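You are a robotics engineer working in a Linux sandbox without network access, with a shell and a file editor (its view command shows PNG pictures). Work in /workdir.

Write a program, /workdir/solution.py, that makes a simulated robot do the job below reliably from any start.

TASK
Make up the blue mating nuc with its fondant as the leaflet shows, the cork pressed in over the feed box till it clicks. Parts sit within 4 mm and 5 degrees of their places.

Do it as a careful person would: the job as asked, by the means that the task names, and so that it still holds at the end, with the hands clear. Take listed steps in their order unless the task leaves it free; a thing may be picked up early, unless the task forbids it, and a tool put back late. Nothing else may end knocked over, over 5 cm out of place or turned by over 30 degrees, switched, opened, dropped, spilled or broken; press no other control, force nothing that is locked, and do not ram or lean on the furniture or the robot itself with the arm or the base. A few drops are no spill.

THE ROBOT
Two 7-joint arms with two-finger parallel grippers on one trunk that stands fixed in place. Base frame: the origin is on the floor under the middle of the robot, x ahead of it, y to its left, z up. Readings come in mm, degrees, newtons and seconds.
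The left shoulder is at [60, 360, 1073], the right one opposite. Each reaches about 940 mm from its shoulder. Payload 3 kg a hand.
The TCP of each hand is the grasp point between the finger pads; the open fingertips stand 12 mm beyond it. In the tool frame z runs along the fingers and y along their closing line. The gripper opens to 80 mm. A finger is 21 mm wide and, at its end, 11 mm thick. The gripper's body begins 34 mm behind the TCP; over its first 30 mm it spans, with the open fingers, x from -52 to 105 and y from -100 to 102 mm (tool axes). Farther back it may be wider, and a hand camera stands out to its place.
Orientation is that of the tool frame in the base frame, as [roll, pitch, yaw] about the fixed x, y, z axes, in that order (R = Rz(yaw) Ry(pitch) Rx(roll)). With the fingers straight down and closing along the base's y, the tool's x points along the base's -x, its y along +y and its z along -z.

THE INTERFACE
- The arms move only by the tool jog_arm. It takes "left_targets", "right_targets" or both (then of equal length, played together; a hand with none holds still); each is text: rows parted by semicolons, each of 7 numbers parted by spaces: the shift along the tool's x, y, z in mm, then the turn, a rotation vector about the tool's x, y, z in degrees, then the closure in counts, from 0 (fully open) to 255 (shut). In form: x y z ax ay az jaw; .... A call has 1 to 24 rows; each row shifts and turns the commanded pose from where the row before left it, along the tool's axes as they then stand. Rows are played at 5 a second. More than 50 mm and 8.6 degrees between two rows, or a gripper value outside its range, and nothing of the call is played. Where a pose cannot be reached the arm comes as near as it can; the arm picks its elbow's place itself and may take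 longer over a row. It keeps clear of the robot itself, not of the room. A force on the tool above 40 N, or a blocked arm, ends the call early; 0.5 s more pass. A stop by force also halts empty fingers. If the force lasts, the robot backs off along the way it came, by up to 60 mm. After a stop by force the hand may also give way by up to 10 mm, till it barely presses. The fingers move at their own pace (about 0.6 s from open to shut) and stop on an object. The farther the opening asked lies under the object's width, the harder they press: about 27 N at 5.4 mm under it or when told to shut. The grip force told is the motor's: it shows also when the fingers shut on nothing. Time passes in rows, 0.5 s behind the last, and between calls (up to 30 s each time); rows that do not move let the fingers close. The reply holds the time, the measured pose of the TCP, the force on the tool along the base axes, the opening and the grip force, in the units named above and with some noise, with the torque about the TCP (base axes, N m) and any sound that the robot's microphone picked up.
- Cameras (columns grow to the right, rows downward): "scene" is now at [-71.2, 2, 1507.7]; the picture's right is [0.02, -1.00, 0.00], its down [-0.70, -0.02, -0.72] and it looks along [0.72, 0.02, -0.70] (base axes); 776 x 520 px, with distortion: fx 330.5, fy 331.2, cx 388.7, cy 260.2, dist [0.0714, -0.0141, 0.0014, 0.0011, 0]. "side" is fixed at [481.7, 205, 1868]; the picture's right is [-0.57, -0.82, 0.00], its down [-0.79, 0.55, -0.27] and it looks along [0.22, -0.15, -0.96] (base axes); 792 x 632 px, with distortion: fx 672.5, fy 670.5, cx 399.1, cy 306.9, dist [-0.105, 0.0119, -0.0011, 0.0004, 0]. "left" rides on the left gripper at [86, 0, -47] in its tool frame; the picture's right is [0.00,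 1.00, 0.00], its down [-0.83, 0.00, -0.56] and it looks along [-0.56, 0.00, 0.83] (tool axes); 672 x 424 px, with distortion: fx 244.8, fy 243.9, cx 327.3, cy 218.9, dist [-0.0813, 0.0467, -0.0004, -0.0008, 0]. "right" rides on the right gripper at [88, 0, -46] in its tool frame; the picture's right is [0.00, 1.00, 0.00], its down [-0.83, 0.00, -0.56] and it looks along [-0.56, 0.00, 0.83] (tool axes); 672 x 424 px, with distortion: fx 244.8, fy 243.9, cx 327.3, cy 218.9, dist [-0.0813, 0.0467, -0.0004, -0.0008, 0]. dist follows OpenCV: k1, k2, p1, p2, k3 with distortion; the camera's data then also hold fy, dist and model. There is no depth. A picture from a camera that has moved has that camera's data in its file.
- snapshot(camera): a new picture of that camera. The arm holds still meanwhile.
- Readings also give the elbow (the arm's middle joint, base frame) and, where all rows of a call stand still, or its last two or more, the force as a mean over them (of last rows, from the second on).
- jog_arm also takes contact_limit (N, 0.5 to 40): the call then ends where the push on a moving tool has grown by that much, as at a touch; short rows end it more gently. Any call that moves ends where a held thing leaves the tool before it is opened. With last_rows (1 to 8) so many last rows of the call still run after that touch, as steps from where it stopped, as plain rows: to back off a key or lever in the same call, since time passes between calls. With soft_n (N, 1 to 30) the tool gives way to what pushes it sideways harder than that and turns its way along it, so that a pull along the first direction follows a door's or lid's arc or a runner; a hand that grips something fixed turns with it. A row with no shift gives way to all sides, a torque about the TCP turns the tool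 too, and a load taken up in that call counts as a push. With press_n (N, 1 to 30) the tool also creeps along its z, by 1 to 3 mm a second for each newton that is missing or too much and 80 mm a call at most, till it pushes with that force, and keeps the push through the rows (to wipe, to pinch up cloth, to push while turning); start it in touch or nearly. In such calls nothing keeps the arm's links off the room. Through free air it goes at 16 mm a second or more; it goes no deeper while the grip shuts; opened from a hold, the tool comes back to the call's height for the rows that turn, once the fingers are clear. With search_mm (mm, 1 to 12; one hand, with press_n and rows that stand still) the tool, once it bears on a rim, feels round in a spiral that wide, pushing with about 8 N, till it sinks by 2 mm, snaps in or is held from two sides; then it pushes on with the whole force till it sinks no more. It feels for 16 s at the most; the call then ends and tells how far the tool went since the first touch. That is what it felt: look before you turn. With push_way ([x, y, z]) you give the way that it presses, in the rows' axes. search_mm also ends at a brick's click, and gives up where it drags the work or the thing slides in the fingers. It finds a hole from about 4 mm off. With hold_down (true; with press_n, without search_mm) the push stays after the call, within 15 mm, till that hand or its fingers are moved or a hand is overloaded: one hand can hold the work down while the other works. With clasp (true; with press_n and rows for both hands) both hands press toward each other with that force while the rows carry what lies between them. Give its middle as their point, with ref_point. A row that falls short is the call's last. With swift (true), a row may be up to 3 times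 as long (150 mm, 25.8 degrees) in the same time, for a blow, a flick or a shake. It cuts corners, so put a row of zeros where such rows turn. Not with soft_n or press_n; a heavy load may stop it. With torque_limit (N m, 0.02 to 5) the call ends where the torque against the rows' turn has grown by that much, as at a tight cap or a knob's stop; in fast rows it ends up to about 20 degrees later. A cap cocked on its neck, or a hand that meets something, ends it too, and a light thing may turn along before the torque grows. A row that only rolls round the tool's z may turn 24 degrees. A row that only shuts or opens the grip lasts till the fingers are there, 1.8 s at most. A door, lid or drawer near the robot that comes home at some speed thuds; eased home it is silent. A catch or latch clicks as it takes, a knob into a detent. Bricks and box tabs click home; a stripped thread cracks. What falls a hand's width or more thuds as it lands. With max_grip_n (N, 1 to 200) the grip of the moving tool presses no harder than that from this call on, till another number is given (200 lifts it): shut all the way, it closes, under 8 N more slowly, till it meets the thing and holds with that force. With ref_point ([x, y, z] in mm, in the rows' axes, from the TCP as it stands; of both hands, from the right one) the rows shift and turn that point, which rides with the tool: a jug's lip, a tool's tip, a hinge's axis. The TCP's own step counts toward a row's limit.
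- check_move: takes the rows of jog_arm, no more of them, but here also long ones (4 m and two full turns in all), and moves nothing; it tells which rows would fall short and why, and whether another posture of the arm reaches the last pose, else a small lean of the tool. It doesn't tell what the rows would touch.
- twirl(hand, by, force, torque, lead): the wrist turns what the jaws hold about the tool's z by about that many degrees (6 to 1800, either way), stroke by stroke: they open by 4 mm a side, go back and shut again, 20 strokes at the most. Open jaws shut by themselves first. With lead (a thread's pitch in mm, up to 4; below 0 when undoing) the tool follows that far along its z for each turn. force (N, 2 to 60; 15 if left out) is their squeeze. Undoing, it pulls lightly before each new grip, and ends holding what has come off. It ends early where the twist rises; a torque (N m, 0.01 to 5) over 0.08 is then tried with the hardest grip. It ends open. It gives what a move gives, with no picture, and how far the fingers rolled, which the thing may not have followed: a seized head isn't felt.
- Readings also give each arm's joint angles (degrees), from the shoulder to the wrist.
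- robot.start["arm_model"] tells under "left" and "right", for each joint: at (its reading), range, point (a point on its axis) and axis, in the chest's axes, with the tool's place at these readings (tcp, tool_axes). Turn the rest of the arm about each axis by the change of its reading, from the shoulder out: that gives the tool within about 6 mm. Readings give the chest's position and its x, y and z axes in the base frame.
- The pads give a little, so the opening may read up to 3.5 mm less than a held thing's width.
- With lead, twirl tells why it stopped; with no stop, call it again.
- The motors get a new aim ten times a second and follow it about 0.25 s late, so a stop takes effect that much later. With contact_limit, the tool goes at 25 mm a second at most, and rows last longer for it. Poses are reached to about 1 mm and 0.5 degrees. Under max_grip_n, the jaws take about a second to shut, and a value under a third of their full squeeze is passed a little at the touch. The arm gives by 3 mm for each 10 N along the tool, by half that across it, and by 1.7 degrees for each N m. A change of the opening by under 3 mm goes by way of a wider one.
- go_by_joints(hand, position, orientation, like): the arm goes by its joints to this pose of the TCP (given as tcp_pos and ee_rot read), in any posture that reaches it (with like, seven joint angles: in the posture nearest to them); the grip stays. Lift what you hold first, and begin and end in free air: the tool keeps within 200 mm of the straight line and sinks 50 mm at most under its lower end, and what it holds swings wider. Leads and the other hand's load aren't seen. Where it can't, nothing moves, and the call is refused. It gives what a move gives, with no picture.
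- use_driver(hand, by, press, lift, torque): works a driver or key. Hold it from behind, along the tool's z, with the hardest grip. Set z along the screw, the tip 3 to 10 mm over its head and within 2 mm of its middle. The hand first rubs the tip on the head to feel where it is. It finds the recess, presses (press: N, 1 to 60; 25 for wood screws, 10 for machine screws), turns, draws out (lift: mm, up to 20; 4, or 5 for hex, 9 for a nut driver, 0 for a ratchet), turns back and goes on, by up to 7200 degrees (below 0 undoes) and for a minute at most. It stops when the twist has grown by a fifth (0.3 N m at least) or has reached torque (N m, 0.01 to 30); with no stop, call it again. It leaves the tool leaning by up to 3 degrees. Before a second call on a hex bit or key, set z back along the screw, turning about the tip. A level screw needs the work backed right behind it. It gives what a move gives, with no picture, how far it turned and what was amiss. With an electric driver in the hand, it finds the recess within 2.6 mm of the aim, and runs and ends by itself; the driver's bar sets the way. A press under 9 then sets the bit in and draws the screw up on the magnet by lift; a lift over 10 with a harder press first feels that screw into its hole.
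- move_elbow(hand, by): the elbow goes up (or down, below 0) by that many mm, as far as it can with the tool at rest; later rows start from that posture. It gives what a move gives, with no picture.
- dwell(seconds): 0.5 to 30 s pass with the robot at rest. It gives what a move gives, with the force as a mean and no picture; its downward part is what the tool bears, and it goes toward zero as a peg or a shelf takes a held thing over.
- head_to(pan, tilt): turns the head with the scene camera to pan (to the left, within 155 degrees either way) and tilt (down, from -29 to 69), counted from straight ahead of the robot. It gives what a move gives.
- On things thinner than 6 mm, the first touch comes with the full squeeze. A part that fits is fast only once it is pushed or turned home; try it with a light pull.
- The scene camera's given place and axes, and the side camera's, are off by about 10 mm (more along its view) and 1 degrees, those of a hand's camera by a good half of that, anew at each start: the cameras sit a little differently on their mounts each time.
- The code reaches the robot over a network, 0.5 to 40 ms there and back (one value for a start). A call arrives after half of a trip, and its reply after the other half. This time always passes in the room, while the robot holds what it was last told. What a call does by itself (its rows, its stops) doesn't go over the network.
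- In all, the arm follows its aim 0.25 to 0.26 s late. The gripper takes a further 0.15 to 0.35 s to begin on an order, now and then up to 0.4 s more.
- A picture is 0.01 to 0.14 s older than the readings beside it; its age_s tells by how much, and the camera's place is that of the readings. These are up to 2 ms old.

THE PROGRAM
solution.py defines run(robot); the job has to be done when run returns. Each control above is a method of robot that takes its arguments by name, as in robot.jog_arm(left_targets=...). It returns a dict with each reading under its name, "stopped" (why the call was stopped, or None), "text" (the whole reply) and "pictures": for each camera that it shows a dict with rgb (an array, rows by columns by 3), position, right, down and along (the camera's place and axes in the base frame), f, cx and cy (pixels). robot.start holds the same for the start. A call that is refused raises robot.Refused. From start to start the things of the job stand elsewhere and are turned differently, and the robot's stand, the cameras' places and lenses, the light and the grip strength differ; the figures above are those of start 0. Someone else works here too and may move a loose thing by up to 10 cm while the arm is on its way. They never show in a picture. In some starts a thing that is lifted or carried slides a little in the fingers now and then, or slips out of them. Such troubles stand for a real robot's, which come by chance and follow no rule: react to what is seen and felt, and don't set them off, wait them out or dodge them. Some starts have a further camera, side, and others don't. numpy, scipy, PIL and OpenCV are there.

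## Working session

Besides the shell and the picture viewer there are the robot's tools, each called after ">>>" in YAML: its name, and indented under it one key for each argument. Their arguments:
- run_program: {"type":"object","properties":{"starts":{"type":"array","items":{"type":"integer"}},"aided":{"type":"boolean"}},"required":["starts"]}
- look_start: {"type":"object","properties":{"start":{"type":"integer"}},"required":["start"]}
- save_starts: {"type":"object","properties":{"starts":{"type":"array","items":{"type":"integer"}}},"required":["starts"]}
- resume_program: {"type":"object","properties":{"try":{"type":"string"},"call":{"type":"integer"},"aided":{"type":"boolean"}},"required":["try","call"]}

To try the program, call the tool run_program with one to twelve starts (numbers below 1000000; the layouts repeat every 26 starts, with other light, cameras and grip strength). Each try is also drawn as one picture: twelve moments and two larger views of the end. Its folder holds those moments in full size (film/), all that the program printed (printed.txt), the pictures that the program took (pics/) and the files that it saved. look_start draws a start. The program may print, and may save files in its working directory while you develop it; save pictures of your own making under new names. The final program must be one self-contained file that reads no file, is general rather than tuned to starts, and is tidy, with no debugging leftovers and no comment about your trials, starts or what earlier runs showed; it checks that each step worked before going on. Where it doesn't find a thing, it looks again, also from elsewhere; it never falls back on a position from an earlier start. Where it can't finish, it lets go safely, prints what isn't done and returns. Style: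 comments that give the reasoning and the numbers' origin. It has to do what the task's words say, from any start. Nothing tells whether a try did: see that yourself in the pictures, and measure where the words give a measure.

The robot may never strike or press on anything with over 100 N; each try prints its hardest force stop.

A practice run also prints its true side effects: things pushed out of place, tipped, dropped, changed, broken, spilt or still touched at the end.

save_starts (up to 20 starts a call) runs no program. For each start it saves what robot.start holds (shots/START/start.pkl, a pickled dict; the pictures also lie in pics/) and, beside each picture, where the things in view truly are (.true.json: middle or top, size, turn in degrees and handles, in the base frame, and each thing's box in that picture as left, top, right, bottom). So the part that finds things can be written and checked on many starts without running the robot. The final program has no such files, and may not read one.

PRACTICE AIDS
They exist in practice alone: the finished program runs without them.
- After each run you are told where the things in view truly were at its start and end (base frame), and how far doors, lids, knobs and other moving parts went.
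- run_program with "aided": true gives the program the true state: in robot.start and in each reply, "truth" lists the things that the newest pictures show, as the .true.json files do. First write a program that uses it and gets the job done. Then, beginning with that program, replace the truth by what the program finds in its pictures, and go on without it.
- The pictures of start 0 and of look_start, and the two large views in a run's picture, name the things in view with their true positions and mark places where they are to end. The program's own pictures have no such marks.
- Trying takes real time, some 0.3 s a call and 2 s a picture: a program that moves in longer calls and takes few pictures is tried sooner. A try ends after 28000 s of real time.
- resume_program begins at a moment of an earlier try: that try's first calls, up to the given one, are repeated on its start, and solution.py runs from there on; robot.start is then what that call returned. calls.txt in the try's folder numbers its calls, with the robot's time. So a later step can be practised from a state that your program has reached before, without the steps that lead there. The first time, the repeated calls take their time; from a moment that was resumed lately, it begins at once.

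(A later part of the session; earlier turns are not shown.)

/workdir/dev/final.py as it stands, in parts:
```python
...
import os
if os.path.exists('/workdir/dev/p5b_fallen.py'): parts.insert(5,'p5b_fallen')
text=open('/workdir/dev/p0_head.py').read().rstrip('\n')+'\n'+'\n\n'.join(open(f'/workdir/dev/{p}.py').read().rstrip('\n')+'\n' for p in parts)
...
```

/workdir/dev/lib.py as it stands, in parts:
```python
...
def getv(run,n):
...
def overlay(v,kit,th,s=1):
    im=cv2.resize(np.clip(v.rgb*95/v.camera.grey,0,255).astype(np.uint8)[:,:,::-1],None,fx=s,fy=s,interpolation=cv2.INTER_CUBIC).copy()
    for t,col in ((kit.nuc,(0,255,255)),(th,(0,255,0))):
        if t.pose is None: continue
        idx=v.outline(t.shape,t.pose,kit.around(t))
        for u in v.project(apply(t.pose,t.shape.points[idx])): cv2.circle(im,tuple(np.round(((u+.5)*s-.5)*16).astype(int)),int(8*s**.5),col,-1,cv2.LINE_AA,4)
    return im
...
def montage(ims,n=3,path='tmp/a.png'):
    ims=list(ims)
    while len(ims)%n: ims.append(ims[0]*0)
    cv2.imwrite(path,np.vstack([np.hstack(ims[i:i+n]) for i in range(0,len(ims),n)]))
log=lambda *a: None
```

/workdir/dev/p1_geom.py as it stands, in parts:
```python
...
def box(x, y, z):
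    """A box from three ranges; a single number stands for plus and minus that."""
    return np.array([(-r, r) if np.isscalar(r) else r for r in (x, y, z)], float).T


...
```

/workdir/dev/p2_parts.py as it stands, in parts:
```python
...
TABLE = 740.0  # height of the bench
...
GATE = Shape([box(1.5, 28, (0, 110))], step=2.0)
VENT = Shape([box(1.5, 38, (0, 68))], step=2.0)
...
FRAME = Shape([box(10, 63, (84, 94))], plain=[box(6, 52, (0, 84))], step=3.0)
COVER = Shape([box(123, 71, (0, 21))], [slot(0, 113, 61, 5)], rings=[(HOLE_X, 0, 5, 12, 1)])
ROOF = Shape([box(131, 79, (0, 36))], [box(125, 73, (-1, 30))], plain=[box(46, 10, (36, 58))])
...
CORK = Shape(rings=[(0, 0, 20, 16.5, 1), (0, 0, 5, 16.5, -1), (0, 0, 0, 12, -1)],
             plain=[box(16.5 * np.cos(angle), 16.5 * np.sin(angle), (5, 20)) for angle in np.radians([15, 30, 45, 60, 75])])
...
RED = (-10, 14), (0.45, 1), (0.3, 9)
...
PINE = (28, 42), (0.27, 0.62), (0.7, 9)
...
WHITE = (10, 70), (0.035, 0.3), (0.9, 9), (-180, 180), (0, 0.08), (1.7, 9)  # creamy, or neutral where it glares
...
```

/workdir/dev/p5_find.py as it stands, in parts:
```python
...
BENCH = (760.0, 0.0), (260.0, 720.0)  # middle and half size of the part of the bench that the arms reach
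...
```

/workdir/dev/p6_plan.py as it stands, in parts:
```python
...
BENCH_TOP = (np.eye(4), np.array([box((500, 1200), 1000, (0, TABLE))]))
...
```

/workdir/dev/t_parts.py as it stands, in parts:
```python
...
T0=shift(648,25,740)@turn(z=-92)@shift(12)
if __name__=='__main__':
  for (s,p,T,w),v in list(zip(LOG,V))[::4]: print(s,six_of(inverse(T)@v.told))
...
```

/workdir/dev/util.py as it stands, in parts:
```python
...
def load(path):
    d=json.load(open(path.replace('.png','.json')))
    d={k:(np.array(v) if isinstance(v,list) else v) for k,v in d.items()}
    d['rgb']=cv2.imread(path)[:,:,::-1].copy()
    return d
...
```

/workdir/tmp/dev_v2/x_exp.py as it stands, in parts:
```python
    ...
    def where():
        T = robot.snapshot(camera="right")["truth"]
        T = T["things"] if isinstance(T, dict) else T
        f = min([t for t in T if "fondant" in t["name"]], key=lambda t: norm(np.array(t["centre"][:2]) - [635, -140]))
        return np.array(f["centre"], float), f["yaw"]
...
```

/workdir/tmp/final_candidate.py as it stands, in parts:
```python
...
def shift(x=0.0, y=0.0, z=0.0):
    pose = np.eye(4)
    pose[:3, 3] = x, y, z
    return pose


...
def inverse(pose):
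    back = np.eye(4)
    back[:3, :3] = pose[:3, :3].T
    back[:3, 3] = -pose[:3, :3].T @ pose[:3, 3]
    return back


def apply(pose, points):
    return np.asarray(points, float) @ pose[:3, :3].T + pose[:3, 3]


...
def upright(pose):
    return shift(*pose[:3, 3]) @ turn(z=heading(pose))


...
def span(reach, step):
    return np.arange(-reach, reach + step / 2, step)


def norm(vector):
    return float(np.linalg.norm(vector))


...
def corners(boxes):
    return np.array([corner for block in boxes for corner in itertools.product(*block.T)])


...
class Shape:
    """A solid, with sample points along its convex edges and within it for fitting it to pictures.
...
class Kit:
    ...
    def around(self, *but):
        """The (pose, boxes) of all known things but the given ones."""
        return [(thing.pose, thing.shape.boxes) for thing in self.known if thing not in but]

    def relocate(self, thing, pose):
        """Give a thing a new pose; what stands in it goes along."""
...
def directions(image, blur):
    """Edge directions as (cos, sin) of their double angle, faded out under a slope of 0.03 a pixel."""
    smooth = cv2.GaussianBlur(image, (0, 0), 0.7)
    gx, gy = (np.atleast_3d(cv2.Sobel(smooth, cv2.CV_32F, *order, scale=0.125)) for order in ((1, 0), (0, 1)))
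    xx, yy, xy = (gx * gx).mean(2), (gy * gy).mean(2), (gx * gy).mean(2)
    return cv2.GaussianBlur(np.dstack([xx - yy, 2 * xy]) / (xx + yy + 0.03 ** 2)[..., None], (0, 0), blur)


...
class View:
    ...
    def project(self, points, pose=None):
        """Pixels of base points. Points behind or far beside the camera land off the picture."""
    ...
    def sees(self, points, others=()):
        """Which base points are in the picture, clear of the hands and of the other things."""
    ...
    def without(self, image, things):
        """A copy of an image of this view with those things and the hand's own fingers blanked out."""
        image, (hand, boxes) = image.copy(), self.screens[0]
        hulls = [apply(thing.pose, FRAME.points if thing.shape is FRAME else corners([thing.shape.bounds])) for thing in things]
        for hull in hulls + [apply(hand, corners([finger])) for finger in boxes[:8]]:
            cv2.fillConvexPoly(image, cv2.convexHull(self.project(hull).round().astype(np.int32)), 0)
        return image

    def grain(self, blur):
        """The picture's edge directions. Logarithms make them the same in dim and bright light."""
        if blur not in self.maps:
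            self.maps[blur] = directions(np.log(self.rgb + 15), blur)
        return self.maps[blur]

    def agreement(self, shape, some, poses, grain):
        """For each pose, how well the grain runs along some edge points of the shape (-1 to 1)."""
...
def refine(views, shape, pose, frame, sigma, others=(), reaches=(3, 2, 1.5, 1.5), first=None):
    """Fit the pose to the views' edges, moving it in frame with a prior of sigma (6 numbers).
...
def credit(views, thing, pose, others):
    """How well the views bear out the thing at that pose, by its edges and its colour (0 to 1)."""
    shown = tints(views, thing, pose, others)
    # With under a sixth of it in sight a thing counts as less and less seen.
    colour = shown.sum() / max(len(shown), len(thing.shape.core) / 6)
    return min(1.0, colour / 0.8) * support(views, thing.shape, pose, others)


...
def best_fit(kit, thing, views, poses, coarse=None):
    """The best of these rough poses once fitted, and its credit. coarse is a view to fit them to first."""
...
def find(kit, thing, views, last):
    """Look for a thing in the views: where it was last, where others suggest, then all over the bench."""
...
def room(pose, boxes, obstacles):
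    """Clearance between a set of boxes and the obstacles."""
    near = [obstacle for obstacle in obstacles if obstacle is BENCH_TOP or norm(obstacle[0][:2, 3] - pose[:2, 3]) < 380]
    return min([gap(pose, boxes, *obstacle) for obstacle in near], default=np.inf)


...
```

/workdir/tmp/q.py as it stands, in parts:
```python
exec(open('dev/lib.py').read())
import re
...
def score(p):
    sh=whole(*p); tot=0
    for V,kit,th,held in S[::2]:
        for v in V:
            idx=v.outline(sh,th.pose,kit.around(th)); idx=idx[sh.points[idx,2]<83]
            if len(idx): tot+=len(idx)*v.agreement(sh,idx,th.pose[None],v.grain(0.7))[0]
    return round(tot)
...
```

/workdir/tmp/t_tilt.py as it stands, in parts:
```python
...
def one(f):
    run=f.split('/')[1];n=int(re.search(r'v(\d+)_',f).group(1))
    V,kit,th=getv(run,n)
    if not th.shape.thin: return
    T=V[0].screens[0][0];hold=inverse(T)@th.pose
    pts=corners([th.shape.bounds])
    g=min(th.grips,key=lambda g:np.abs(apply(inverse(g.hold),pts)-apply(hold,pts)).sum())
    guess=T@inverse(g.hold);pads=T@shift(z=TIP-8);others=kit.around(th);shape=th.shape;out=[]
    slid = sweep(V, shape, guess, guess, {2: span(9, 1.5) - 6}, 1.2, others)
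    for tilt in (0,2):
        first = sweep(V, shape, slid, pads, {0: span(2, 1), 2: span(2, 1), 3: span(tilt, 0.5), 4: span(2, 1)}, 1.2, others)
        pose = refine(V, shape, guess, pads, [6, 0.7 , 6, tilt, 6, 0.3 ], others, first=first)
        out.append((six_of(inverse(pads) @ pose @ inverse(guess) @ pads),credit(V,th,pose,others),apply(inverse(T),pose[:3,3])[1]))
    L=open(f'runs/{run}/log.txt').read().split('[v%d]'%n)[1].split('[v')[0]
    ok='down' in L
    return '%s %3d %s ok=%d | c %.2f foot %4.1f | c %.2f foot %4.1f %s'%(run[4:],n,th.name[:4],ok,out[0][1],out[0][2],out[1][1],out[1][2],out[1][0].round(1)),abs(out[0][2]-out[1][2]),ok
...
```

>>> resume_program:
  try: "025_start157"
  call: 1
  aided: true

```text
start 157: the program ran to its end; ended at 343 s after 178 calls; force stops 1, the hardest at 40 N; side effects: nuc fondant1 on the floor; picture: runs/030_start157/film.png
truly, at the start (base frame, mm): mating nuc middle [644.0, 18.0, 800.0], turned -99.0 degrees; comb frame middle [630.0, 403.0, 811.0], turned -83.0 degrees; comb frame middle [635.0, 358.0, 811.0], turned -83.0 degrees; comb frame middle [641.0, 314.0, 811.0], turned -83.0 degrees; comb frame middle [647.0, 269.0, 811.0], turned -83.0 degrees; entrance gate middle [828.0, 118.0, 801.0], turned -87.0 degrees; queen excluder middle [830.0, 63.0, 799.0], turned -87.0 degrees; vent screen middle [833.0, 8.0, 780.0], turned -87.0 degrees; feed box middle [716.0, -277.0, 790.0], turned 15.0 degrees; fondant block middle [774.0, -409.0, 783.0], turned -121.0 degrees; fondant block middle [704.0, -171.0, 783.0], turned 179.0 degrees; inner cover middle [889.0, -185.0, 750.0], turned -84.0 degrees; nuc roof middle [860.0, 364.0, 769.0], turned -75.0 degrees; cork middle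 [609.0, -236.0, 750.0], turned -169.0 degrees; frame stand middle [638.0, 336.0, 796.0], turned -83.0 degrees; slotted block middle [830.0, 61.0, 753.0], turned -87.0 degrees
truly, at the end (base frame, mm): mating nuc middle [644.0, 18.0, 800.0], turned -99.0 degrees; comb frame middle [630.0, 403.0, 811.0], turned -83.0 degrees; comb frame middle [635.0, 358.0, 811.0], turned -83.0 degrees; comb frame middle [653.0, 42.0, 808.0], turned 40.0 degrees; comb frame middle [647.0, 269.0, 811.0], turned -83.0 degrees; entrance gate middle [752.0, 210.0, 741.0], turned 84.0 degrees; queen excluder middle [828.0, -31.0, 780.0], turned -84.0 degrees; vent screen middle [834.0, 10.0, 780.0], turned -87.0 degrees; feed box middle [733.0, -274.0, 790.0], turned 19.0 degrees; fondant block middle [315.0, -590.0, 26.0], turned 92.0 degrees; fondant block middle [704.0, -171.0, 783.0], turned 179.0 degrees; inner cover middle [890.0, -194.0, 750.0], turned -84.0 degrees; nuc roof middle [777.0, 179.0, 840.0], turned -77.0 degrees; cork middle [726.0, -255.0, 754.0], turned -131.0 degrees; slotted block middle [830.0, 63.0, 753.0], turned -87.0 degrees; frame stand middle [638.0, 336.0, 796.0], turned -83.0 degrees
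truly, parts that move: brown gift box right inner wall turns from 90 (shut) to 0 (open) degrees: -0 at the start, -0 to -0 on the way, -0 at the end
```

>>> resume_program:
  try: "025_start161"
  call: 1
  aided: true

```text
start 161: the program ran to its end; ended at 390 s after 196 calls; force stops 0; side effects: none; picture: runs/031_start161/film.png
truly, at the start (base frame, mm): mating nuc middle [638.0, -58.0, 800.0], turned -88.0 degrees; comb frame middle [666.0, 276.0, 811.0], turned -95.0 degrees; comb frame middle [662.0, 231.0, 811.0], turned -95.0 degrees; comb frame middle [658.0, 186.0, 811.0], turned -95.0 degrees; comb frame middle [653.0, 142.0, 811.0], turned -95.0 degrees; entrance gate middle [861.0, -9.0, 801.0], turned -81.0 degrees; queen excluder middle [870.0, -64.0, 799.0], turned -81.0 degrees; vent screen middle [879.0, -119.0, 780.0], turned -81.0 degrees; feed box middle [612.0, -350.0, 790.0], turned 173.0 degrees; fondant block middle [702.0, -247.0, 783.0], turned 72.0 degrees; fondant block middle [654.0, -472.0, 783.0], turned -83.0 degrees; inner cover middle [857.0, -339.0, 750.0], turned -91.0 degrees; nuc roof middle [839.0, 194.0, 769.0], turned -92.0 degrees; cork middle [735.0, -419.0, 750.0], turned 38.0 degrees; frame stand middle [660.0, 209.0, 796.0], turned -95.0 degrees; comb honey pack middle [655.0, 620.0, 749.0], turned -85.0 degrees
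truly, at the end (base frame, mm): mating nuc middle [637.0, -57.0, 800.0], turned -88.0 degrees; comb frame middle [720.0, 64.0, 797.0], turned 73.0 degrees; comb frame middle [662.0, 231.0, 811.0], turned -95.0 degrees; comb frame middle [658.0, 186.0, 811.0], turned -95.0 degrees; comb frame middle [652.0, 142.0, 811.0], turned -96.0 degrees; entrance gate middle [734.0, 33.0, 741.0], turned 158.0 degrees; queen excluder middle [779.0, -86.0, 796.0], turned -79.0 degrees; vent screen middle [880.0, -121.0, 780.0], turned -80.0 degrees; feed box middle [711.0, -363.0, 794.0], turned -78.0 degrees; fondant block middle [669.0, -225.0, 783.0], turned 147.0 degrees; fondant block middle [655.0, -473.0, 783.0], turned -85.0 degrees; inner cover middle [859.0, -338.0, 750.0], turned -90.0 degrees; nuc roof middle [690.0, 3.0, 888.0], turned -88.0 degrees; cork middle [965.0, -293.0, 757.0], turned -108.0 degrees; frame stand middle [660.0, 209.0, 796.0], turned -95.0 degrees; slotted block middle [870.0, -66.0, 753.0], turned -80.0 degrees
truly, parts that move: brown gift box right inner wall turns from 90 (shut) to 0 (open) degrees: -0 at the start, -0 to -0 on the way, -0 at the end
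```

```bash
cd /workdir; export OMP_NUM_THREADS=1; grep -h "DROP" runs/0{28,29,30,31}*/log.txt | sed 's/np.float64//g; s/{.name.*centre.://; s/.size.: \[[^]]*\],//' | cut -c1-150
cat > dev/p5b_fallen.py <<'EOF'
# ---------------------------------------------------------------------------
# Finding a part that has fallen and may lie any way up
# ---------------------------------------------------------------------------
CELL = 6.0  # of the grid in which the views are laid over each other


def likelihood(kit, thing, views, centre, reach):
    """A grid round centre, and for each of its points how far the views agree that the thing is there (-1 to 1)."""
    axes = centre[0] + span(reach, CELL), centre[1] + span(reach, CELL), TABLE + np.arange(1.5, 230, CELL)
    grid = np.stack(np.meshgrid(*axes, indexing="ij"), -1)
    points, others = grid.reshape(-1, 3), kit.around(thing)
    pro, contra = np.zeros((2, len(points)))
    for view in views:
        tint = cv2.morphologyEx(view.tint(thing.colour), cv2.MORPH_CLOSE, np.ones((5, 5)))  # fills the plates' slits
        # In front of a known thing of like colour, the colour tells nothing.
        alike = [other for other in kit.known if other is not thing
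                 and view.values(tint, apply(other.pose, other.shape.core)).mean() > 0.3]
        seen = view.sees(points, others)
        pro[seen] += view.values(view.without(tint, alike), points[seen])
        contra[seen] += 1 - view.values(tint, points[seen])
    return grid, ((pro - 1.5 * contra) / (pro + 1.5 * contra + 1)).reshape(grid.shape[:3])


def scatter(count, mm, degrees, dice):
    """Small random moves."""
    moves = np.tile(np.eye(4), (count, 1, 1))
    moves[:, :3, :3] = Rotation.from_rotvec(dice.normal(0, degrees, (count, 3)), degrees=True).as_matrix()
    moves[:, :3, 3] = dice.normal(0, mm, (count, 3))
    return moves


def climb(shape, poses, score, steps, dice):
    """Shake each pose by ever smaller steps (mm), keeping what scores better. The best come first."""
    middle, worth = shift(*shape.middle), score(poses)
    for step in steps:
        tried = poses @ middle @ scatter(len(poses), step, np.degrees(2.5 * step / norm(shape.size)), dice) @ inverse(middle)
        new = score(tried)
        poses, worth = np.where((new > worth)[:, None, None], tried, poses), np.maximum(new, worth)
    return poses[np.argsort(-worth)]


def distinct(shape, poses, apart, count):
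    """The first poses whose corners do not lie within that distance of an earlier one's."""
    chosen, marks = [], shape.points[np.linspace(0, len(shape.points) - 1, 16).astype(int)]
    places = np.array([apply(pose, marks) for pose in poses])
    while len(poses) and len(chosen) < count:
        chosen.append(poses[0])
        far = np.linalg.norm(places - places[0], axis=2).max(1) > apart
        poses, places = poses[far], places[far]
    return np.array(chosen)


def find_fallen(kit, thing, views, centre, reach):
    """The pose of a thing that lies anyhow within reach of centre, and its credit.

    Random poses are drawn to its colour first and to its edges next, and the best are fitted.
    """
    shape, others, dice = thing.shape, kit.around(thing), np.random.default_rng(len(views))
    grid, values = likelihood(kit, thing, views, centre, reach)
    likely = grid[values > 0.35]
    if not len(likely):
        return None, 0.0
    values = np.pad(values, 1, constant_values=-1)

    def colour(poses):
        places = (shape.core @ poses[:, :3, :3].transpose(0, 2, 1) + poses[:, None, :3, 3] - grid[0, 0, 0]) / CELL + 1.5
        return values[tuple(np.clip(places.astype(int), 0, np.array(values.shape) - 1).transpose(2, 0, 1))].mean(1)

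    def edges(blur):
        few = np.linspace(0, len(shape.points) - 1, 90).astype(int)
        return lambda poses: colour(poses) / 2 + np.mean([view.agreement(shape, few, poses, view.grain(blur)) for view in views], 0)

    poses = scatter(12000, 0, 180, dice)
    # Half of them lie flat on one of their sides, which is the commonest.
    flat = Rotation.from_euler("z", dice.uniform(0, 7, (6000, 1))) * Rotation.create_group("O")[dice.integers(24, size=6000)]
    poses[:6000, :3, :3] = flat.as_matrix()
    poses[:, :3, 3] = dice.choice(likely, 12000) - np.einsum("nij,nj->ni", poses[:, :3, :3], dice.choice(shape.core, 12000))
    poses = climb(shape, poses, colour, [12] * 4, dice)[:1500]
    poses = distinct(shape, climb(shape, poses, colour, np.linspace(10, 2, 50), dice), 10, 200)
    poses = distinct(shape, climb(shape, poses, edges(3.0), np.linspace(4, 1, 50), dice), 5, 60)
    poses = distinct(shape, climb(shape, poses, edges(1.5), np.linspace(2, 0.5, 40), dice), 5, 12)
    best = None, 0.0
    for pose in poses:
        pose = refine(views, shape, pose, pose @ shift(*shape.middle), [4] * 6, others, (4, 3, 2, 1.5, 1.5))
        if room(pose, shape.boxes, [*others, BENCH_TOP]) > -4:
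            best = max(best, (pose, credit(views, thing, pose, others)), key=lambda fit: fit[1])
    return best
EOF
cat > dev/t_fall.py <<'EOF'
exec(open('dev/lib.py').read()); exec(open('dev/p5b_fallen.py').read())
import re,ast
WAX=(33,48),(0.6,1),(0.3,9)
W={FRAME:(Shape([box(10,63,(84,94)),box(10,50,(0,84))],[box((1,11),44,(6,84)),box((-11,-1),44,(6,84))],step=3.0),PINE+WAX),
   GATE:(Shape([box(1.5,28,(0,110))],[box(2,(y-4.5,y+4.5),(4.5,13.5)) for y in (-14,0,14)],step=2.0),RED)}
def cases():
    for f in sorted(glob.glob('runs/*/v*_drop.pkl')):
        run,n=f.split('/')[1],int(f.split('/v')[1][:3])
        L=open(f'runs/{run}/log.txt').read().split(f'[v{n}]')[0]; l=L[L.rindex('DROP'):].split('\n')[0]
        yield run,n,ast.literal_eval(l[l.index('{'):]),[float(x) for x in re.findall(r'float64\((.*?)\)',l)]
if __name__=='__main__':
  ims=[]
  for k,(run,n,tr,at) in enumerate(cases()):
    if len(sys.argv)>1 and str(k) not in sys.argv[1:]: continue
    V,kit,th=getv(run,n); th.pose=None
    if 'WHOLE' in globals(): W=WHOLE
    th.shape,th.colour=W.get(th.shape,(th.shape,th.colour))
    out=[]
    for views in (V[:2],V):
        t=time.time(); pose,worth=find_fallen(kit,th,views,at,280)
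        out.append('none' if pose is None else f"{worth:.2f} off {norm(apply(pose,th.shape.middle)-tr['centre']):5.1f} tilt {np.degrees(np.arccos(np.clip(pose[2,2],-1,1))):3.0f} {time.time()-t:.0f}s")
    print(k,run,th.name[:8].ljust(8),tr['centre'],'tilt',tr['tilt'],' | '.join(out),flush=True)
    th.pose=pose if pose is not None else shift(*tr['centre'])
    c=np.array(tr['centre']); v=V[2]; px=v.project(c).astype(int); im=cv2.copyMakeBorder(overlay(v,kit,th,2) if pose is not None else overlay(v,kit,kit.nuc,2),700,700,700,700,0)
    w=200 if th.shape in (ROOF,COVER) else 60 if th.shape is CORK else 130
    px=np.clip(px,0,[671,423]); im=cv2.resize(im[700+2*px[1]-w:700+2*px[1]+w,700+2*px[0]-w:700+2*px[0]+w],(240,240),interpolation=cv2.INTER_AREA); cv2.putText(im,str(k),(3,16),0,.6,(255,255,255),2); ims.append(im)
  montage(ims,min(7,len(ims)))
EOF
timeout 570 python3 dev/t_fall.py 0 1 2 3 4 5 6 7 8 9 10 11 12 13 14 15 16 17 18 19 20
```

```text
DROP entrance gate [(713.0), (47.0), (895.0)]  [653.0, 46.0, 807.0],  'yaw': -82.0, 'tilt': 8, 'foot_top_z': [752.0, 861.0]}
DROP queen excluder [(734.0), (-66.0), (895.0)]  [824.0, 11.0, 767.0],  'yaw': 88.0, 'tilt': 90, 'foot_top_z': [766.0, 769.0]}
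DROP vent screen [(721.0), (-134.0), (895.0)]  [758.0, -143.0, 761.0],  'yaw': 28.0, 'tilt': 90, 'foot_top_z': [740.0, 782.0]}
DROP comb frame [(648.0), (66.0), (895.0)]  [646.0, -37.0, 762.0],  'yaw': -147.0, 'tilt': 90, 'foot_top_z': [752.0, 772.0]}
DROP fondant block [(624.0), (-270.0), (895.0)]  [613.0, -280.0, 787.0],  'yaw': 111.0, 'tilt': 0, 'foot_top_z': [744.0, 830.0]}
DROP cork [(823.0), (-349.0), (895.0)]  [885.0, -315.0, 755.0],  'yaw': -15.0, 'tilt': 0, 'foot_top_z': [745.0, 765.0]}
DROP inner cover [(792.0), (-279.0), (895.0)]  [840.0, -300.0, 750.0],  'yaw': -101.0, 'tilt': 0, 'foot_top_z': [740.0, 761.0]}
DROP roof [(688.0), (10.0), (895.0)]  [717.0, 8.0, 870.0],  'yaw': -95.0, 'tilt': 14, 'foot_top_z': [806.0, 933.0]}
DROP entrance gate [(717.0), (129.0), (895.0)]  [761.0, 151.0, 741.0],  'yaw': 89.0, 'tilt': 90, 'foot_top_z': [740.0, 743.0]}
DROP queen excluder [(688.0), (20.0), (895.0)]  [641.0, 54.0, 861.0],  'yaw': 98.0, 'tilt': 90, 'foot_top_z': [860.0, 863.0]}
DROP vent screen [(733.0), (-46.0), (895.0)]  [827.0, -156.0, 746.0],  'yaw': -87.0, 'tilt': 90, 'foot_top_z': [745.0, 748.0]}
DROP comb frame [(632.0), (83.0), (895.0)]  [573.0, 112.0, 872.0],  'yaw': -72.0, 'tilt': 92, 'foot_top_z': [859.0, 885.0]}
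DROP fondant block [(628.0), (-93.0), (895.0)]  [748.0, -198.0, 774.0],  'yaw': 35.0, 'tilt': 81, 'foot_top_z': [740.0, 809.0]}
DROP feed box [(648.0), (-123.0), (895.0)]  [675.0, -123.0, 790.0],  'yaw': 103.0, 'tilt': 0, 'foot_top_z': [740.0, 840.0]}
DROP roof [(681.0), (114.0), (895.0)]  [849.0, 187.0, 770.0],  'yaw': -59.0, 'tilt': 170, 'foot_top_z': [728.0, 812.0]}
DROP entrance gate [(757.0), (118.0), (895.0)]  [752.0, 210.0, 741.0],  'yaw': 81.0, 'tilt': 90, 'foot_top_z': [740.0, 743.0]}
DROP queen excluder [(744.0), (23.0), (895.0)]  [833.0, -24.0, 783.0],  'yaw': -86.0, 'tilt': 90, 'foot_top_z': [740.0, 825.0]}
DROP comb frame [(640.0), (123.0), (895.0)]  [640.0, 124.0, 907.0],  'yaw': 78.0, 'tilt': 0, 'foot_top_z': [860.0, 954.0]}
DROP fondant block [(727.0), (-296.0), (895.0)]  [315.0, -590.0, 26.0],  'yaw': 92.0, 'tilt': 90, 'foot_top_z': [0.0, 52.0]}
DROP cork [(718.0), (-243.0), (895.0)]  [726.0, -255.0, 754.0],  'yaw': -131.0, 'tilt': 0, 'foot_top_z': [744.0, 764.0]}
DROP roof [(734.0), (158.0), (895.0)]  [777.0, 179.0, 840.0],  'yaw': -77.0, 'tilt': 92, 'foot_top_z': [739.0, 941.0]}
DROP entrance gate [(791.0), (6.0), (895.0)]  [732.0, 33.0, 752.0],  'yaw': -176.0, 'tilt': 90, 'foot_top_z': [740.0, 765.0]}
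DROP queen excluder [(775.0), (-80.0), (895.0)]  [781.0, -85.0, 796.0],  'yaw': -79.0, 'tilt': 5, 'foot_top_z': [740.0, 853.0]}
DROP comb frame [(650.0), (61.0), (895.0)]  [721.0, 76.0, 801.0],  'yaw': 65.0, 'tilt': 75, 'foot_top_z': [727.0, 874.0]}
DROP fondant block [(677.0), (-203.0), (895.0)]  [669.0, -225.0, 783.0],  'yaw': 147.0, 'tilt': 0, 'foot_top_z': [740.0, 826.0]}
DROP cork [(820.0), (-412.0), (895.0)]  [965.0, -293.0, 757.0],  'yaw': -108.0, 'tilt': 90, 'foot_top_z': [736.0, 778.0]}
DROP feed box [(629.0), (-225.0), (895.0)]  [711.0, -364.0, 794.0],  'yaw': -77.0, 'tilt': 90, 'foot_top_z': [740.0, 848.0]}
DROP roof [(691.0), (-1.0), (895.0)]  [690.0, 3.0, 888.0],  'yaw': -88.0, 'tilt': 1, 'foot_top_z': [857.0, 919.0]}
0 027_start151 entrance [696.0, 257.0, 747.0] tilt 87 0.60 off 102.7 tilt 179 10s | 0.34 off  48.7 tilt  31 17s
1 027_start151 queen ex [847.0, 39.0, 767.0] tilt 90 none | 0.42 off  44.0 tilt  85 18s
2 027_start151 comb fra [656.0, 136.0, 812.0] tilt 0 0.57 off  18.5 tilt  24 9s | 0.91 off   1.3 tilt   0 18s
3 027_start151 fondant  [725.0, -277.0, 783.0] tilt 180 0.54 off 282.1 tilt  43 8s | 0.74 off   0.8 tilt 180 13s
4 027_start151 feed box [641.0, -214.0, 774.0] tilt 90 0.89 off   2.9 tilt  93 8s | 0.87 off   0.5 tilt  90 16s
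5 027_start151 roof     [765.0, 134.0, 836.0] tilt 44 0.59 off 195.3 tilt  61 9s | 0.41 off 213.1 tilt  59 16s
6 028_start153 entrance [653.0, 46.0, 807.0] tilt 8 0.62 off   5.8 tilt   6 10s | 0.52 off   2.9 tilt   7 20s
7 028_start153 queen ex [824.0, 11.0, 767.0] tilt 90 0.71 off   2.2 tilt  90 8s | 0.35 off  31.4 tilt  85 15s
8 028_start153 vent scr [758.0, -143.0, 761.0] tilt 90 0.51 off 267.1 tilt  72 8s | 0.78 off   1.0 tilt  92 14s
9 028_start153 comb fra [646.0, -37.0, 762.0] tilt 90 0.60 off 181.5 tilt  92 8s | 0.41 off 181.4 tilt 101 15s
10 028_start153 fondant  [613.0, -280.0, 787.0] tilt 0 none | none
11 028_start153 cork     [885.0, -315.0, 755.0] tilt 0 0.71 off   6.0 tilt   3 5s | 0.80 off   1.6 tilt   2 9s
12 028_start153 inner co [840.0, -300.0, 750.0] tilt 0 0.71 off   0.9 tilt   0 6s | 0.86 off   0.4 tilt   0 11s
13 028_start153 roof     [717.0, 8.0, 870.0] tilt 14 0.66 off 220.0 tilt  56 7s | 0.43 off 226.0 tilt  58 14s
14 029_start155 entrance [761.0, 151.0, 741.0] tilt 90 0.89 off   2.7 tilt  90 7s | 0.82 off   1.8 tilt  90 14s
15 029_start155 queen ex [641.0, 54.0, 861.0] tilt 90 0.73 off   2.4 tilt  90 8s | 0.68 off   1.1 tilt  90 17s
16 029_start155 vent scr [827.0, -156.0, 746.0] tilt 90 0.41 off 342.8 tilt 135 6s | 0.32 off 324.2 tilt 178 11s
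17 029_start155 comb fra [573.0, 112.0, 872.0] tilt 92 0.65 off  45.5 tilt  56 7s | none
18 029_start155 fondant  [748.0, -198.0, 774.0] tilt 81 0.65 off   7.2 tilt  99 10s | 0.72 off   1.0 tilt  99 17s
19 029_start155 feed box [675.0, -123.0, 790.0] tilt 0 none | none
20 029_start155 roof     [849.0, 187.0, 770.0] tilt 170 0.77 off  25.6 tilt  11 8s | 0.77 off  22.3 tilt  10 15s
```

View /workdir/tmp/a.png

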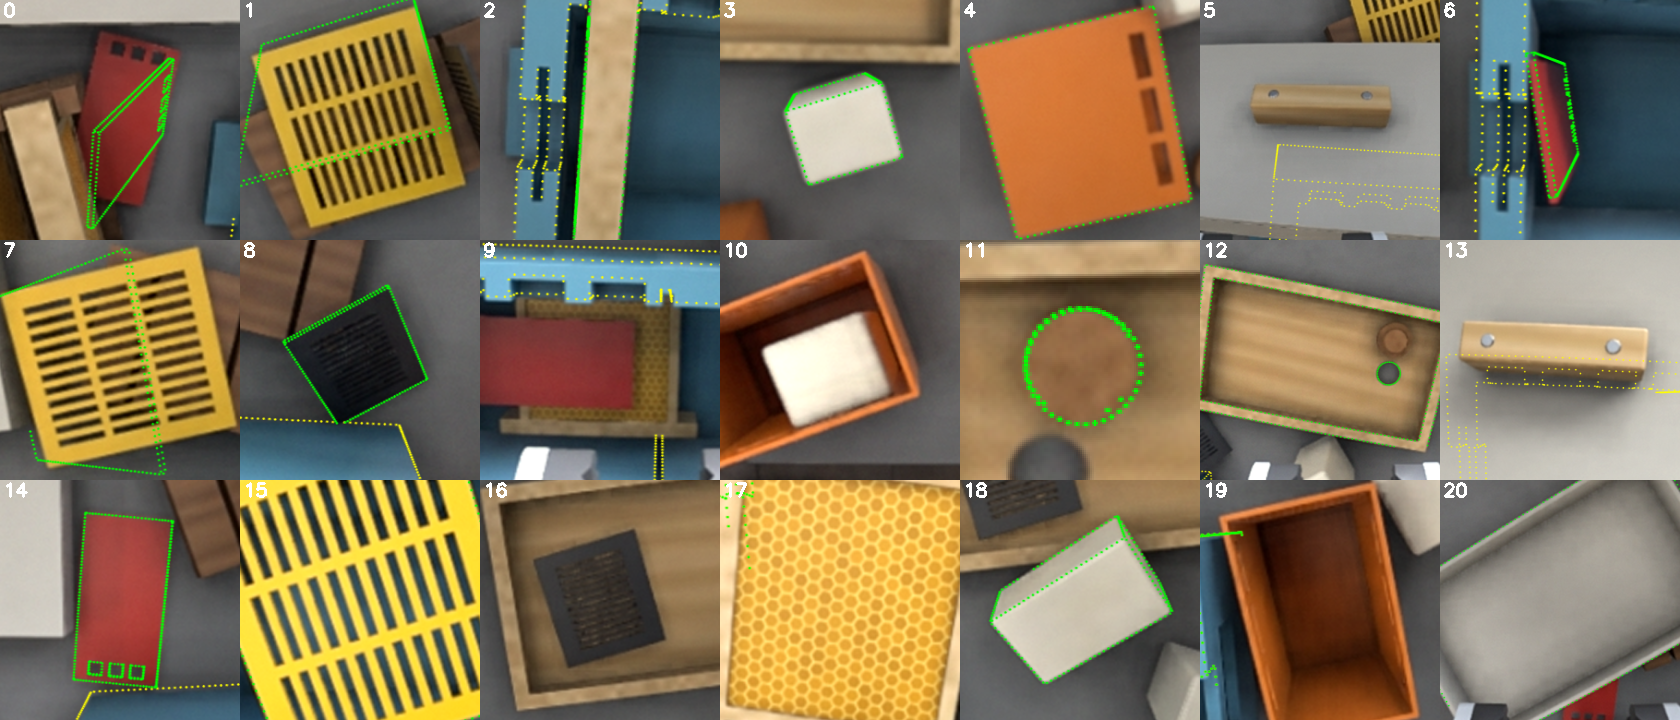

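```bash
cd /workdir; export OMP_NUM_THREADS=1; cat > tmp/q.py <<'EOF'
__name__='x'
exec(open('dev/t_fall.py').read())
# re-seek the known things as take_stock would, and cache
C=[]
for k,(run,n,tr,at) in enumerate(cases()):
    V,kit,th=getv(run,n); th.pose=None
    for t in kit.known:
        pose,w=best_fit(kit,t,V[:2],[upright(t.pose)])
        if w<0.6 and t.base is None: pose,w=find(kit,t,V[:2],t.pose)
        if w>0.5: kit.relocate(t,pose)
        elif t.grips: t.pose=None
    C.append([t.pose for t in kit.things])
pickle.dump(C,open('tmp/fall_kits.pkl','wb'))
ims=[]
for k,(run,n,tr,at) in enumerate(cases()):
    if k in (5,13,16,17,19):
        V,kit,th=getv(run,n); th.colour=W.get(th.shape,(0,th.colour))[1]
        for v in (V[0 if tr['centre'][1]>0 else 1],V[3],V[4]):
            im=np.clip(v.rgb*95/v.camera.grey,0,255).astype(np.uint8)[:,:,::-1].copy(); m=v.tint(th.colour)>0; im[m]=im[m]//2+np.uint8([120,0,120]); ims.append(cv2.resize(im,None,fx=.7,fy=.7))
montage(ims,3)
EOF
time python3 tmp/q.py
```

```text
real	4m32.981s
user	3m55.918s
sys	0m15.327s
```

View /workdir/tmp/a.png

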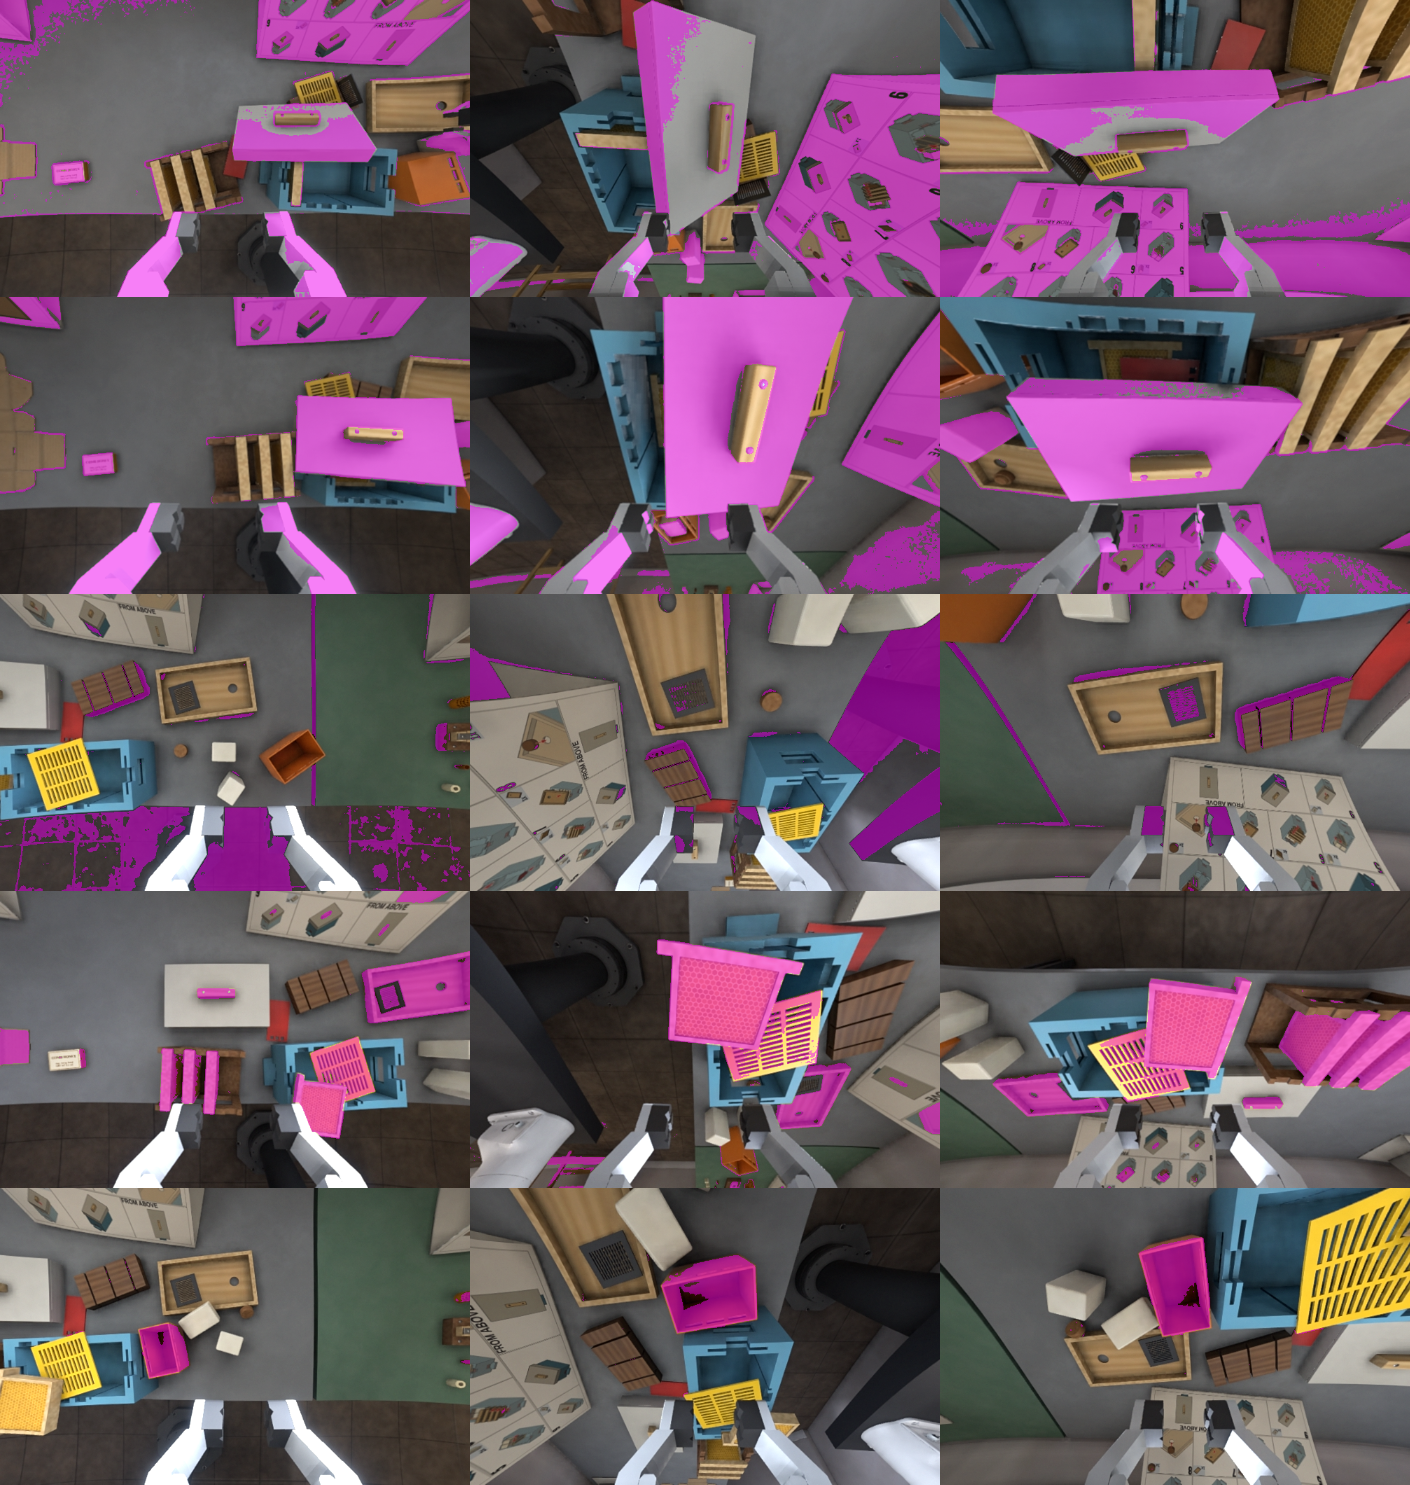

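```bash
cd /workdir; export OMP_NUM_THREADS=1; cat > dev/p5b_fallen.py <<'EOF'
# ---------------------------------------------------------------------------
# Finding a part that has fallen and may lie any way up
# ---------------------------------------------------------------------------
CELL = 6.0  # of the grid in which the views are laid over each other


def confusable(one, two):
    """Whether two colours overlap."""
    a, b = np.reshape(one, (-1, 1, 3, 2)), np.reshape(two, (1, -1, 3, 2))
    return (np.maximum(a[..., 0], b[..., 0]) < np.minimum(a[..., 1], b[..., 1])).all(2).any()


def likelihood(kit, thing, views, centre, reach):
    """A grid round centre, and for each of its points how far the views agree that the thing is there (-1 to 1)."""
    axes = centre[0] + span(reach, CELL), centre[1] + span(reach, CELL), TABLE + np.arange(1.5, 230, CELL)
    grid = np.stack(np.meshgrid(*axes, indexing="ij"), -1)
    points, others = grid.reshape(-1, 3), kit.around(thing)
    alike = [other for other in kit.known if other is not thing and confusable(thing.colour, other.colour)]
    pro, contra = np.zeros((2, len(points)))
    for view in views:
        tint = cv2.morphologyEx(view.tint(thing.colour), cv2.MORPH_CLOSE, np.ones((5, 5)))  # fills the plates' slits
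        seen = view.sees(points, others)
        # In front of a known thing of like colour, the colour tells little.
        pro[seen] += view.values(0.8 * view.without(tint, alike) + 0.2 * tint, points[seen])
        contra[seen] += 1 - view.values(tint, points[seen])
    return grid, ((pro - contra - 0.2) / (pro + contra + 1)).reshape(grid.shape[:3])


def scatter(count, mm, degrees, dice):
    """Small random moves."""
    moves = np.tile(np.eye(4), (count, 1, 1))
    moves[:, :3, :3] = Rotation.from_rotvec(dice.normal(0, degrees, (count, 3)), degrees=True).as_matrix()
    moves[:, :3, 3] = dice.normal(0, mm, (count, 3))
    return moves


def placed_at(poses, points):
    return points @ poses[:, :3, :3].transpose(0, 2, 1) + poses[:, None, :3, 3]


def climb(shape, poses, score, steps, dice):
    """Shake each pose by ever smaller steps (mm), keeping what scores better. The best come first."""
    middle, worth = shift(*shape.middle), score(poses)
    for step in steps:
        tried = poses @ middle @ scatter(len(poses), step, np.degrees(2.5 * step / norm(shape.size)), dice) @ inverse(middle)
        new = score(tried)
        poses, worth = np.where((new > worth)[:, None, None], tried, poses), np.maximum(new, worth)
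    return poses[np.argsort(-worth)]


def distinct(shape, poses, apart, count):
    """The first poses that do not fill the same space as an earlier one, to within that distance."""
    chosen, places = [], placed_at(poses, corners([shape.bounds]))
    while len(poses) and len(chosen) < count:
        chosen.append(poses[0])
        far = np.linalg.norm(places[:, :, None] - places[0], axis=3).min(2).max(1) > apart
        poses, places = poses[far], places[far]
    return np.array(chosen)


def find_fallen(kit, thing, views, centre, reach):
    """The pose of a thing that lies anyhow within reach of centre, and its credit.

    Random poses are drawn to its colour first and to its edges next, and the best are fitted.
    """
    shape, others, dice = thing.shape, kit.around(thing), np.random.default_rng(len(views))
    grid, values = likelihood(kit, thing, views, centre, reach)
    likely = grid[(values > 0.1) & (grid[..., 0] < sum(np.array(BENCH)[:, 0]) - 50)]
    if not len(likely):
        return None, 0.0
    values = np.pad(values, 1, constant_values=-1)
    shell = shape.middle + np.array([way for way in itertools.product((-1, 0, 1), repeat=3) if any(way)]) * (shape.size / 2 + 10)

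    def lookup(places):
        cell = np.clip(((places - grid[0, 0, 0]) / CELL + 1.5).astype(int), 0, np.array(values.shape) - 1)
        return values[cell[..., 0], cell[..., 1], cell[..., 2]]

    def colour(poses):
        """The colour has to fill the thing and end round it; and what has fallen lies as low as it can."""
        inside, outside = placed_at(poses, shape.core[:60]), placed_at(poses, shell)
        return lookup(inside).mean(1) - np.maximum(lookup(outside), 0).mean(1) - (inside[..., 2].mean(1) - TABLE) / 500

    def edges(blur):
        few = np.linspace(0, len(shape.points) - 1, 70).astype(int)
        grains = [view.grain(blur) + directions(view.tint(thing.colour), blur) / 2 for view in views]
        return lambda poses: colour(poses) / 2 + np.mean([view.agreement(shape, few, poses, grain)
                                                          for view, grain in zip(views, grains)], 0)

    square = Rotation.create_group("O")
    poses = scatter(12000, 0, 180, dice)
    # Half of them lie flat on one of their sides, which is the commonest.
    poses[:6000, :3, :3] = (Rotation.from_euler("z", dice.uniform(0, 7, (6000, 1))) * square[dice.integers(24, size=6000)]).as_matrix()
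    poses[:, :3, 3] = dice.choice(likely, 12000) - np.einsum("nij,nj->ni", poses[:, :3, :3], dice.choice(shape.core, 12000))
    poses = climb(shape, poses, colour, [12] * 4, dice)[:2000]
    poses = distinct(shape, climb(shape, poses, colour, np.linspace(10, 2, 50), dice), 12, 200)
    poses = distinct(shape, climb(shape, poses, edges(4.0), np.linspace(5, 1, 40), dice), 8, 10)
    # A thing fills about the same space turned over or end for end, so each is tried those ways too.
    flips = np.tile(np.eye(4), (24, 1, 1))
    flips[:, :3, :3] = square.as_matrix()
    flips = flips[np.abs(np.abs(flips[:, :3, :3]) @ shape.size - shape.size).max(1) < 35]
    flips = shift(*shape.middle) @ flips @ shift(*-shape.middle)
    fits = [(None, 0.0)]
    score = edges(1.5)
    for rough in poses[:5]:
        for pose in climb(shape, rough @ flips, score, np.linspace(3, 0.5, 60), dice)[:4]:
            pose = refine(views, shape, pose, pose @ shift(*shape.middle), [4] * 6, others, (4, 3, 2, 1.5, 1.5))
            if room(pose, shape.boxes, [*others, BENCH_TOP]) > -5:
                fits.append((pose, credit(views, thing, pose, others)))
    return max(fits, key=lambda fit: fit[1])
EOF
python3 - <<'EOF'
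s=open('/workdir/dev/t_fall.py').read()
s=s.replace("RED)}","""RED),
   ROOF:(Shape([box(131,79,(0,36)),box(46,10,(36,58))],[box(125,73,(-1,30))]),WHITE+((-180,180),(0,0.12),(1.3,9))),
   VENT:(VENT,((-180,180),(0,0.6),(0,0.8)))}""")
s=s.replace("    V,kit,th=getv(run,n); th.pose=None\n","    V,kit,th=getv(run,n)\n    for t,p in zip(kit.things,KITS[k]): t.pose=p\n").replace("  ims=[]\n","  ims=[]; KITS=pickle.load(open('tmp/fall_kits.pkl','rb'))\n")
s=s.replace("for views in (V[:2],V):","for views in ((V[:2],V) if os.environ.get('TWO') else (V,)):").replace("import re,ast","import re,ast,os").replace("montage(ims,min(7,len(ims)))","montage(ims,min(7,len(ims)),os.environ.get('OUT','tmp/a.png'))")
open('/workdir/dev/t_fall.py','w').write(s)
EOF
cat > dev/t_fall.sh <<'EOF'
#!/bin/bash
cd /workdir; export OMP_NUM_THREADS=1
OUT=tmp/a.png python3 dev/t_fall.py $(seq 0 16) > tmp/f1.txt 2>&1 &
OUT=tmp/b.png python3 dev/t_fall.py $(seq 17 33) > tmp/f2.txt 2>&1; wait; cat tmp/f1.txt tmp/f2.txt | sed 's/_start[0-9]*//; s/\.0,/,/g; s/\.0]/]/'
EOF
chmod +x dev/t_fall.sh; dev/t_fall.sh
```

```text
0 027 entrance [696, 257, 747] tilt 87 0.39 off   6.6 tilt  88 23s
1 027 queen ex [847, 39, 767] tilt 90 0.98 off   1.6 tilt  90 18s
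2 027 comb fra [656, 136, 812] tilt 0 0.91 off   1.3 tilt   0 19s
3 027 fondant  [725, -277, 783] tilt 180 0.74 off   0.8 tilt   1 16s
4 027 feed box [641, -214, 774] tilt 90 0.87 off   0.6 tilt  90 18s
5 027 roof     [765, 134, 836] tilt 44 0.90 off   0.7 tilt  43 15s
6 028 entrance [653, 46, 807] tilt 8 0.40 off   9.8 tilt   2 21s
7 028 queen ex [824, 11, 767] tilt 90 0.70 off   0.4 tilt  90 18s
8 028 vent scr [758, -143, 761] tilt 90 0.37 off 257.2 tilt 152 17s
9 028 comb fra [646, -37, 762] tilt 90 0.44 off 176.0 tilt  90 18s
10 028 fondant  [613, -280, 787] tilt 0 0.88 off   1.8 tilt   1 15s
11 028 cork     [885, -315, 755] tilt 0 0.82 off   1.7 tilt   2 10s
12 028 inner co [840, -300, 750] tilt 0 0.86 off   0.4 tilt   0 14s
13 028 roof     [717, 8, 870] tilt 14 0.54 off   0.9 tilt  14 21s
14 029 entrance [761, 151, 741] tilt 90 0.82 off   1.8 tilt  90 21s
15 029 queen ex [641, 54, 861] tilt 90 0.68 off   1.1 tilt  90 23s
16 029 vent scr [827, -156, 746] tilt 90 0.59 off 174.1 tilt  32 19s
17 029 comb fra [573, 112, 872] tilt 92 0.43 off 106.4 tilt  82 24s
18 029 fondant  [748, -198, 774] tilt 81 0.71 off   1.2 tilt  99 14s
19 029 feed box [675, -123, 790] tilt 0 0.78 off   1.1 tilt 179 15s
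20 029 roof     [849, 187, 770] tilt 170 none
21 030 entrance [752, 210, 741] tilt 90 0.87 off   1.5 tilt  90 20s
22 030 queen ex [833, -24, 783] tilt 90 0.81 off   0.8 tilt  90 17s
23 030 cork     [726, -255, 754] tilt 0 0.90 off   1.9 tilt   2 12s
24 030 roof     [777, 179, 840] tilt 92 0.46 off 197.7 tilt  57 19s
25 031 entrance [732, 33, 752] tilt 90 0.85 off   1.1 tilt  90 20s
26 031 queen ex [781, -85, 796] tilt 5 0.92 off   0.8 tilt 175 15s
27 031 comb fra [721, 76, 801] tilt 75 0.86 off   0.9 tilt  75 18s
28 031 fondant  [669, -225, 783] tilt 0 0.91 off   0.4 tilt   0 17s
29 031 cork     [965, -293, 757] tilt 90 0.61 off   1.4 tilt  27 11s
30 031 feed box [711, -364, 794] tilt 90 0.97 off   0.9 tilt  90 16s
31 031 roof     [690, 3, 888] tilt 1 0.85 off   0.3 tilt   1 18s
```

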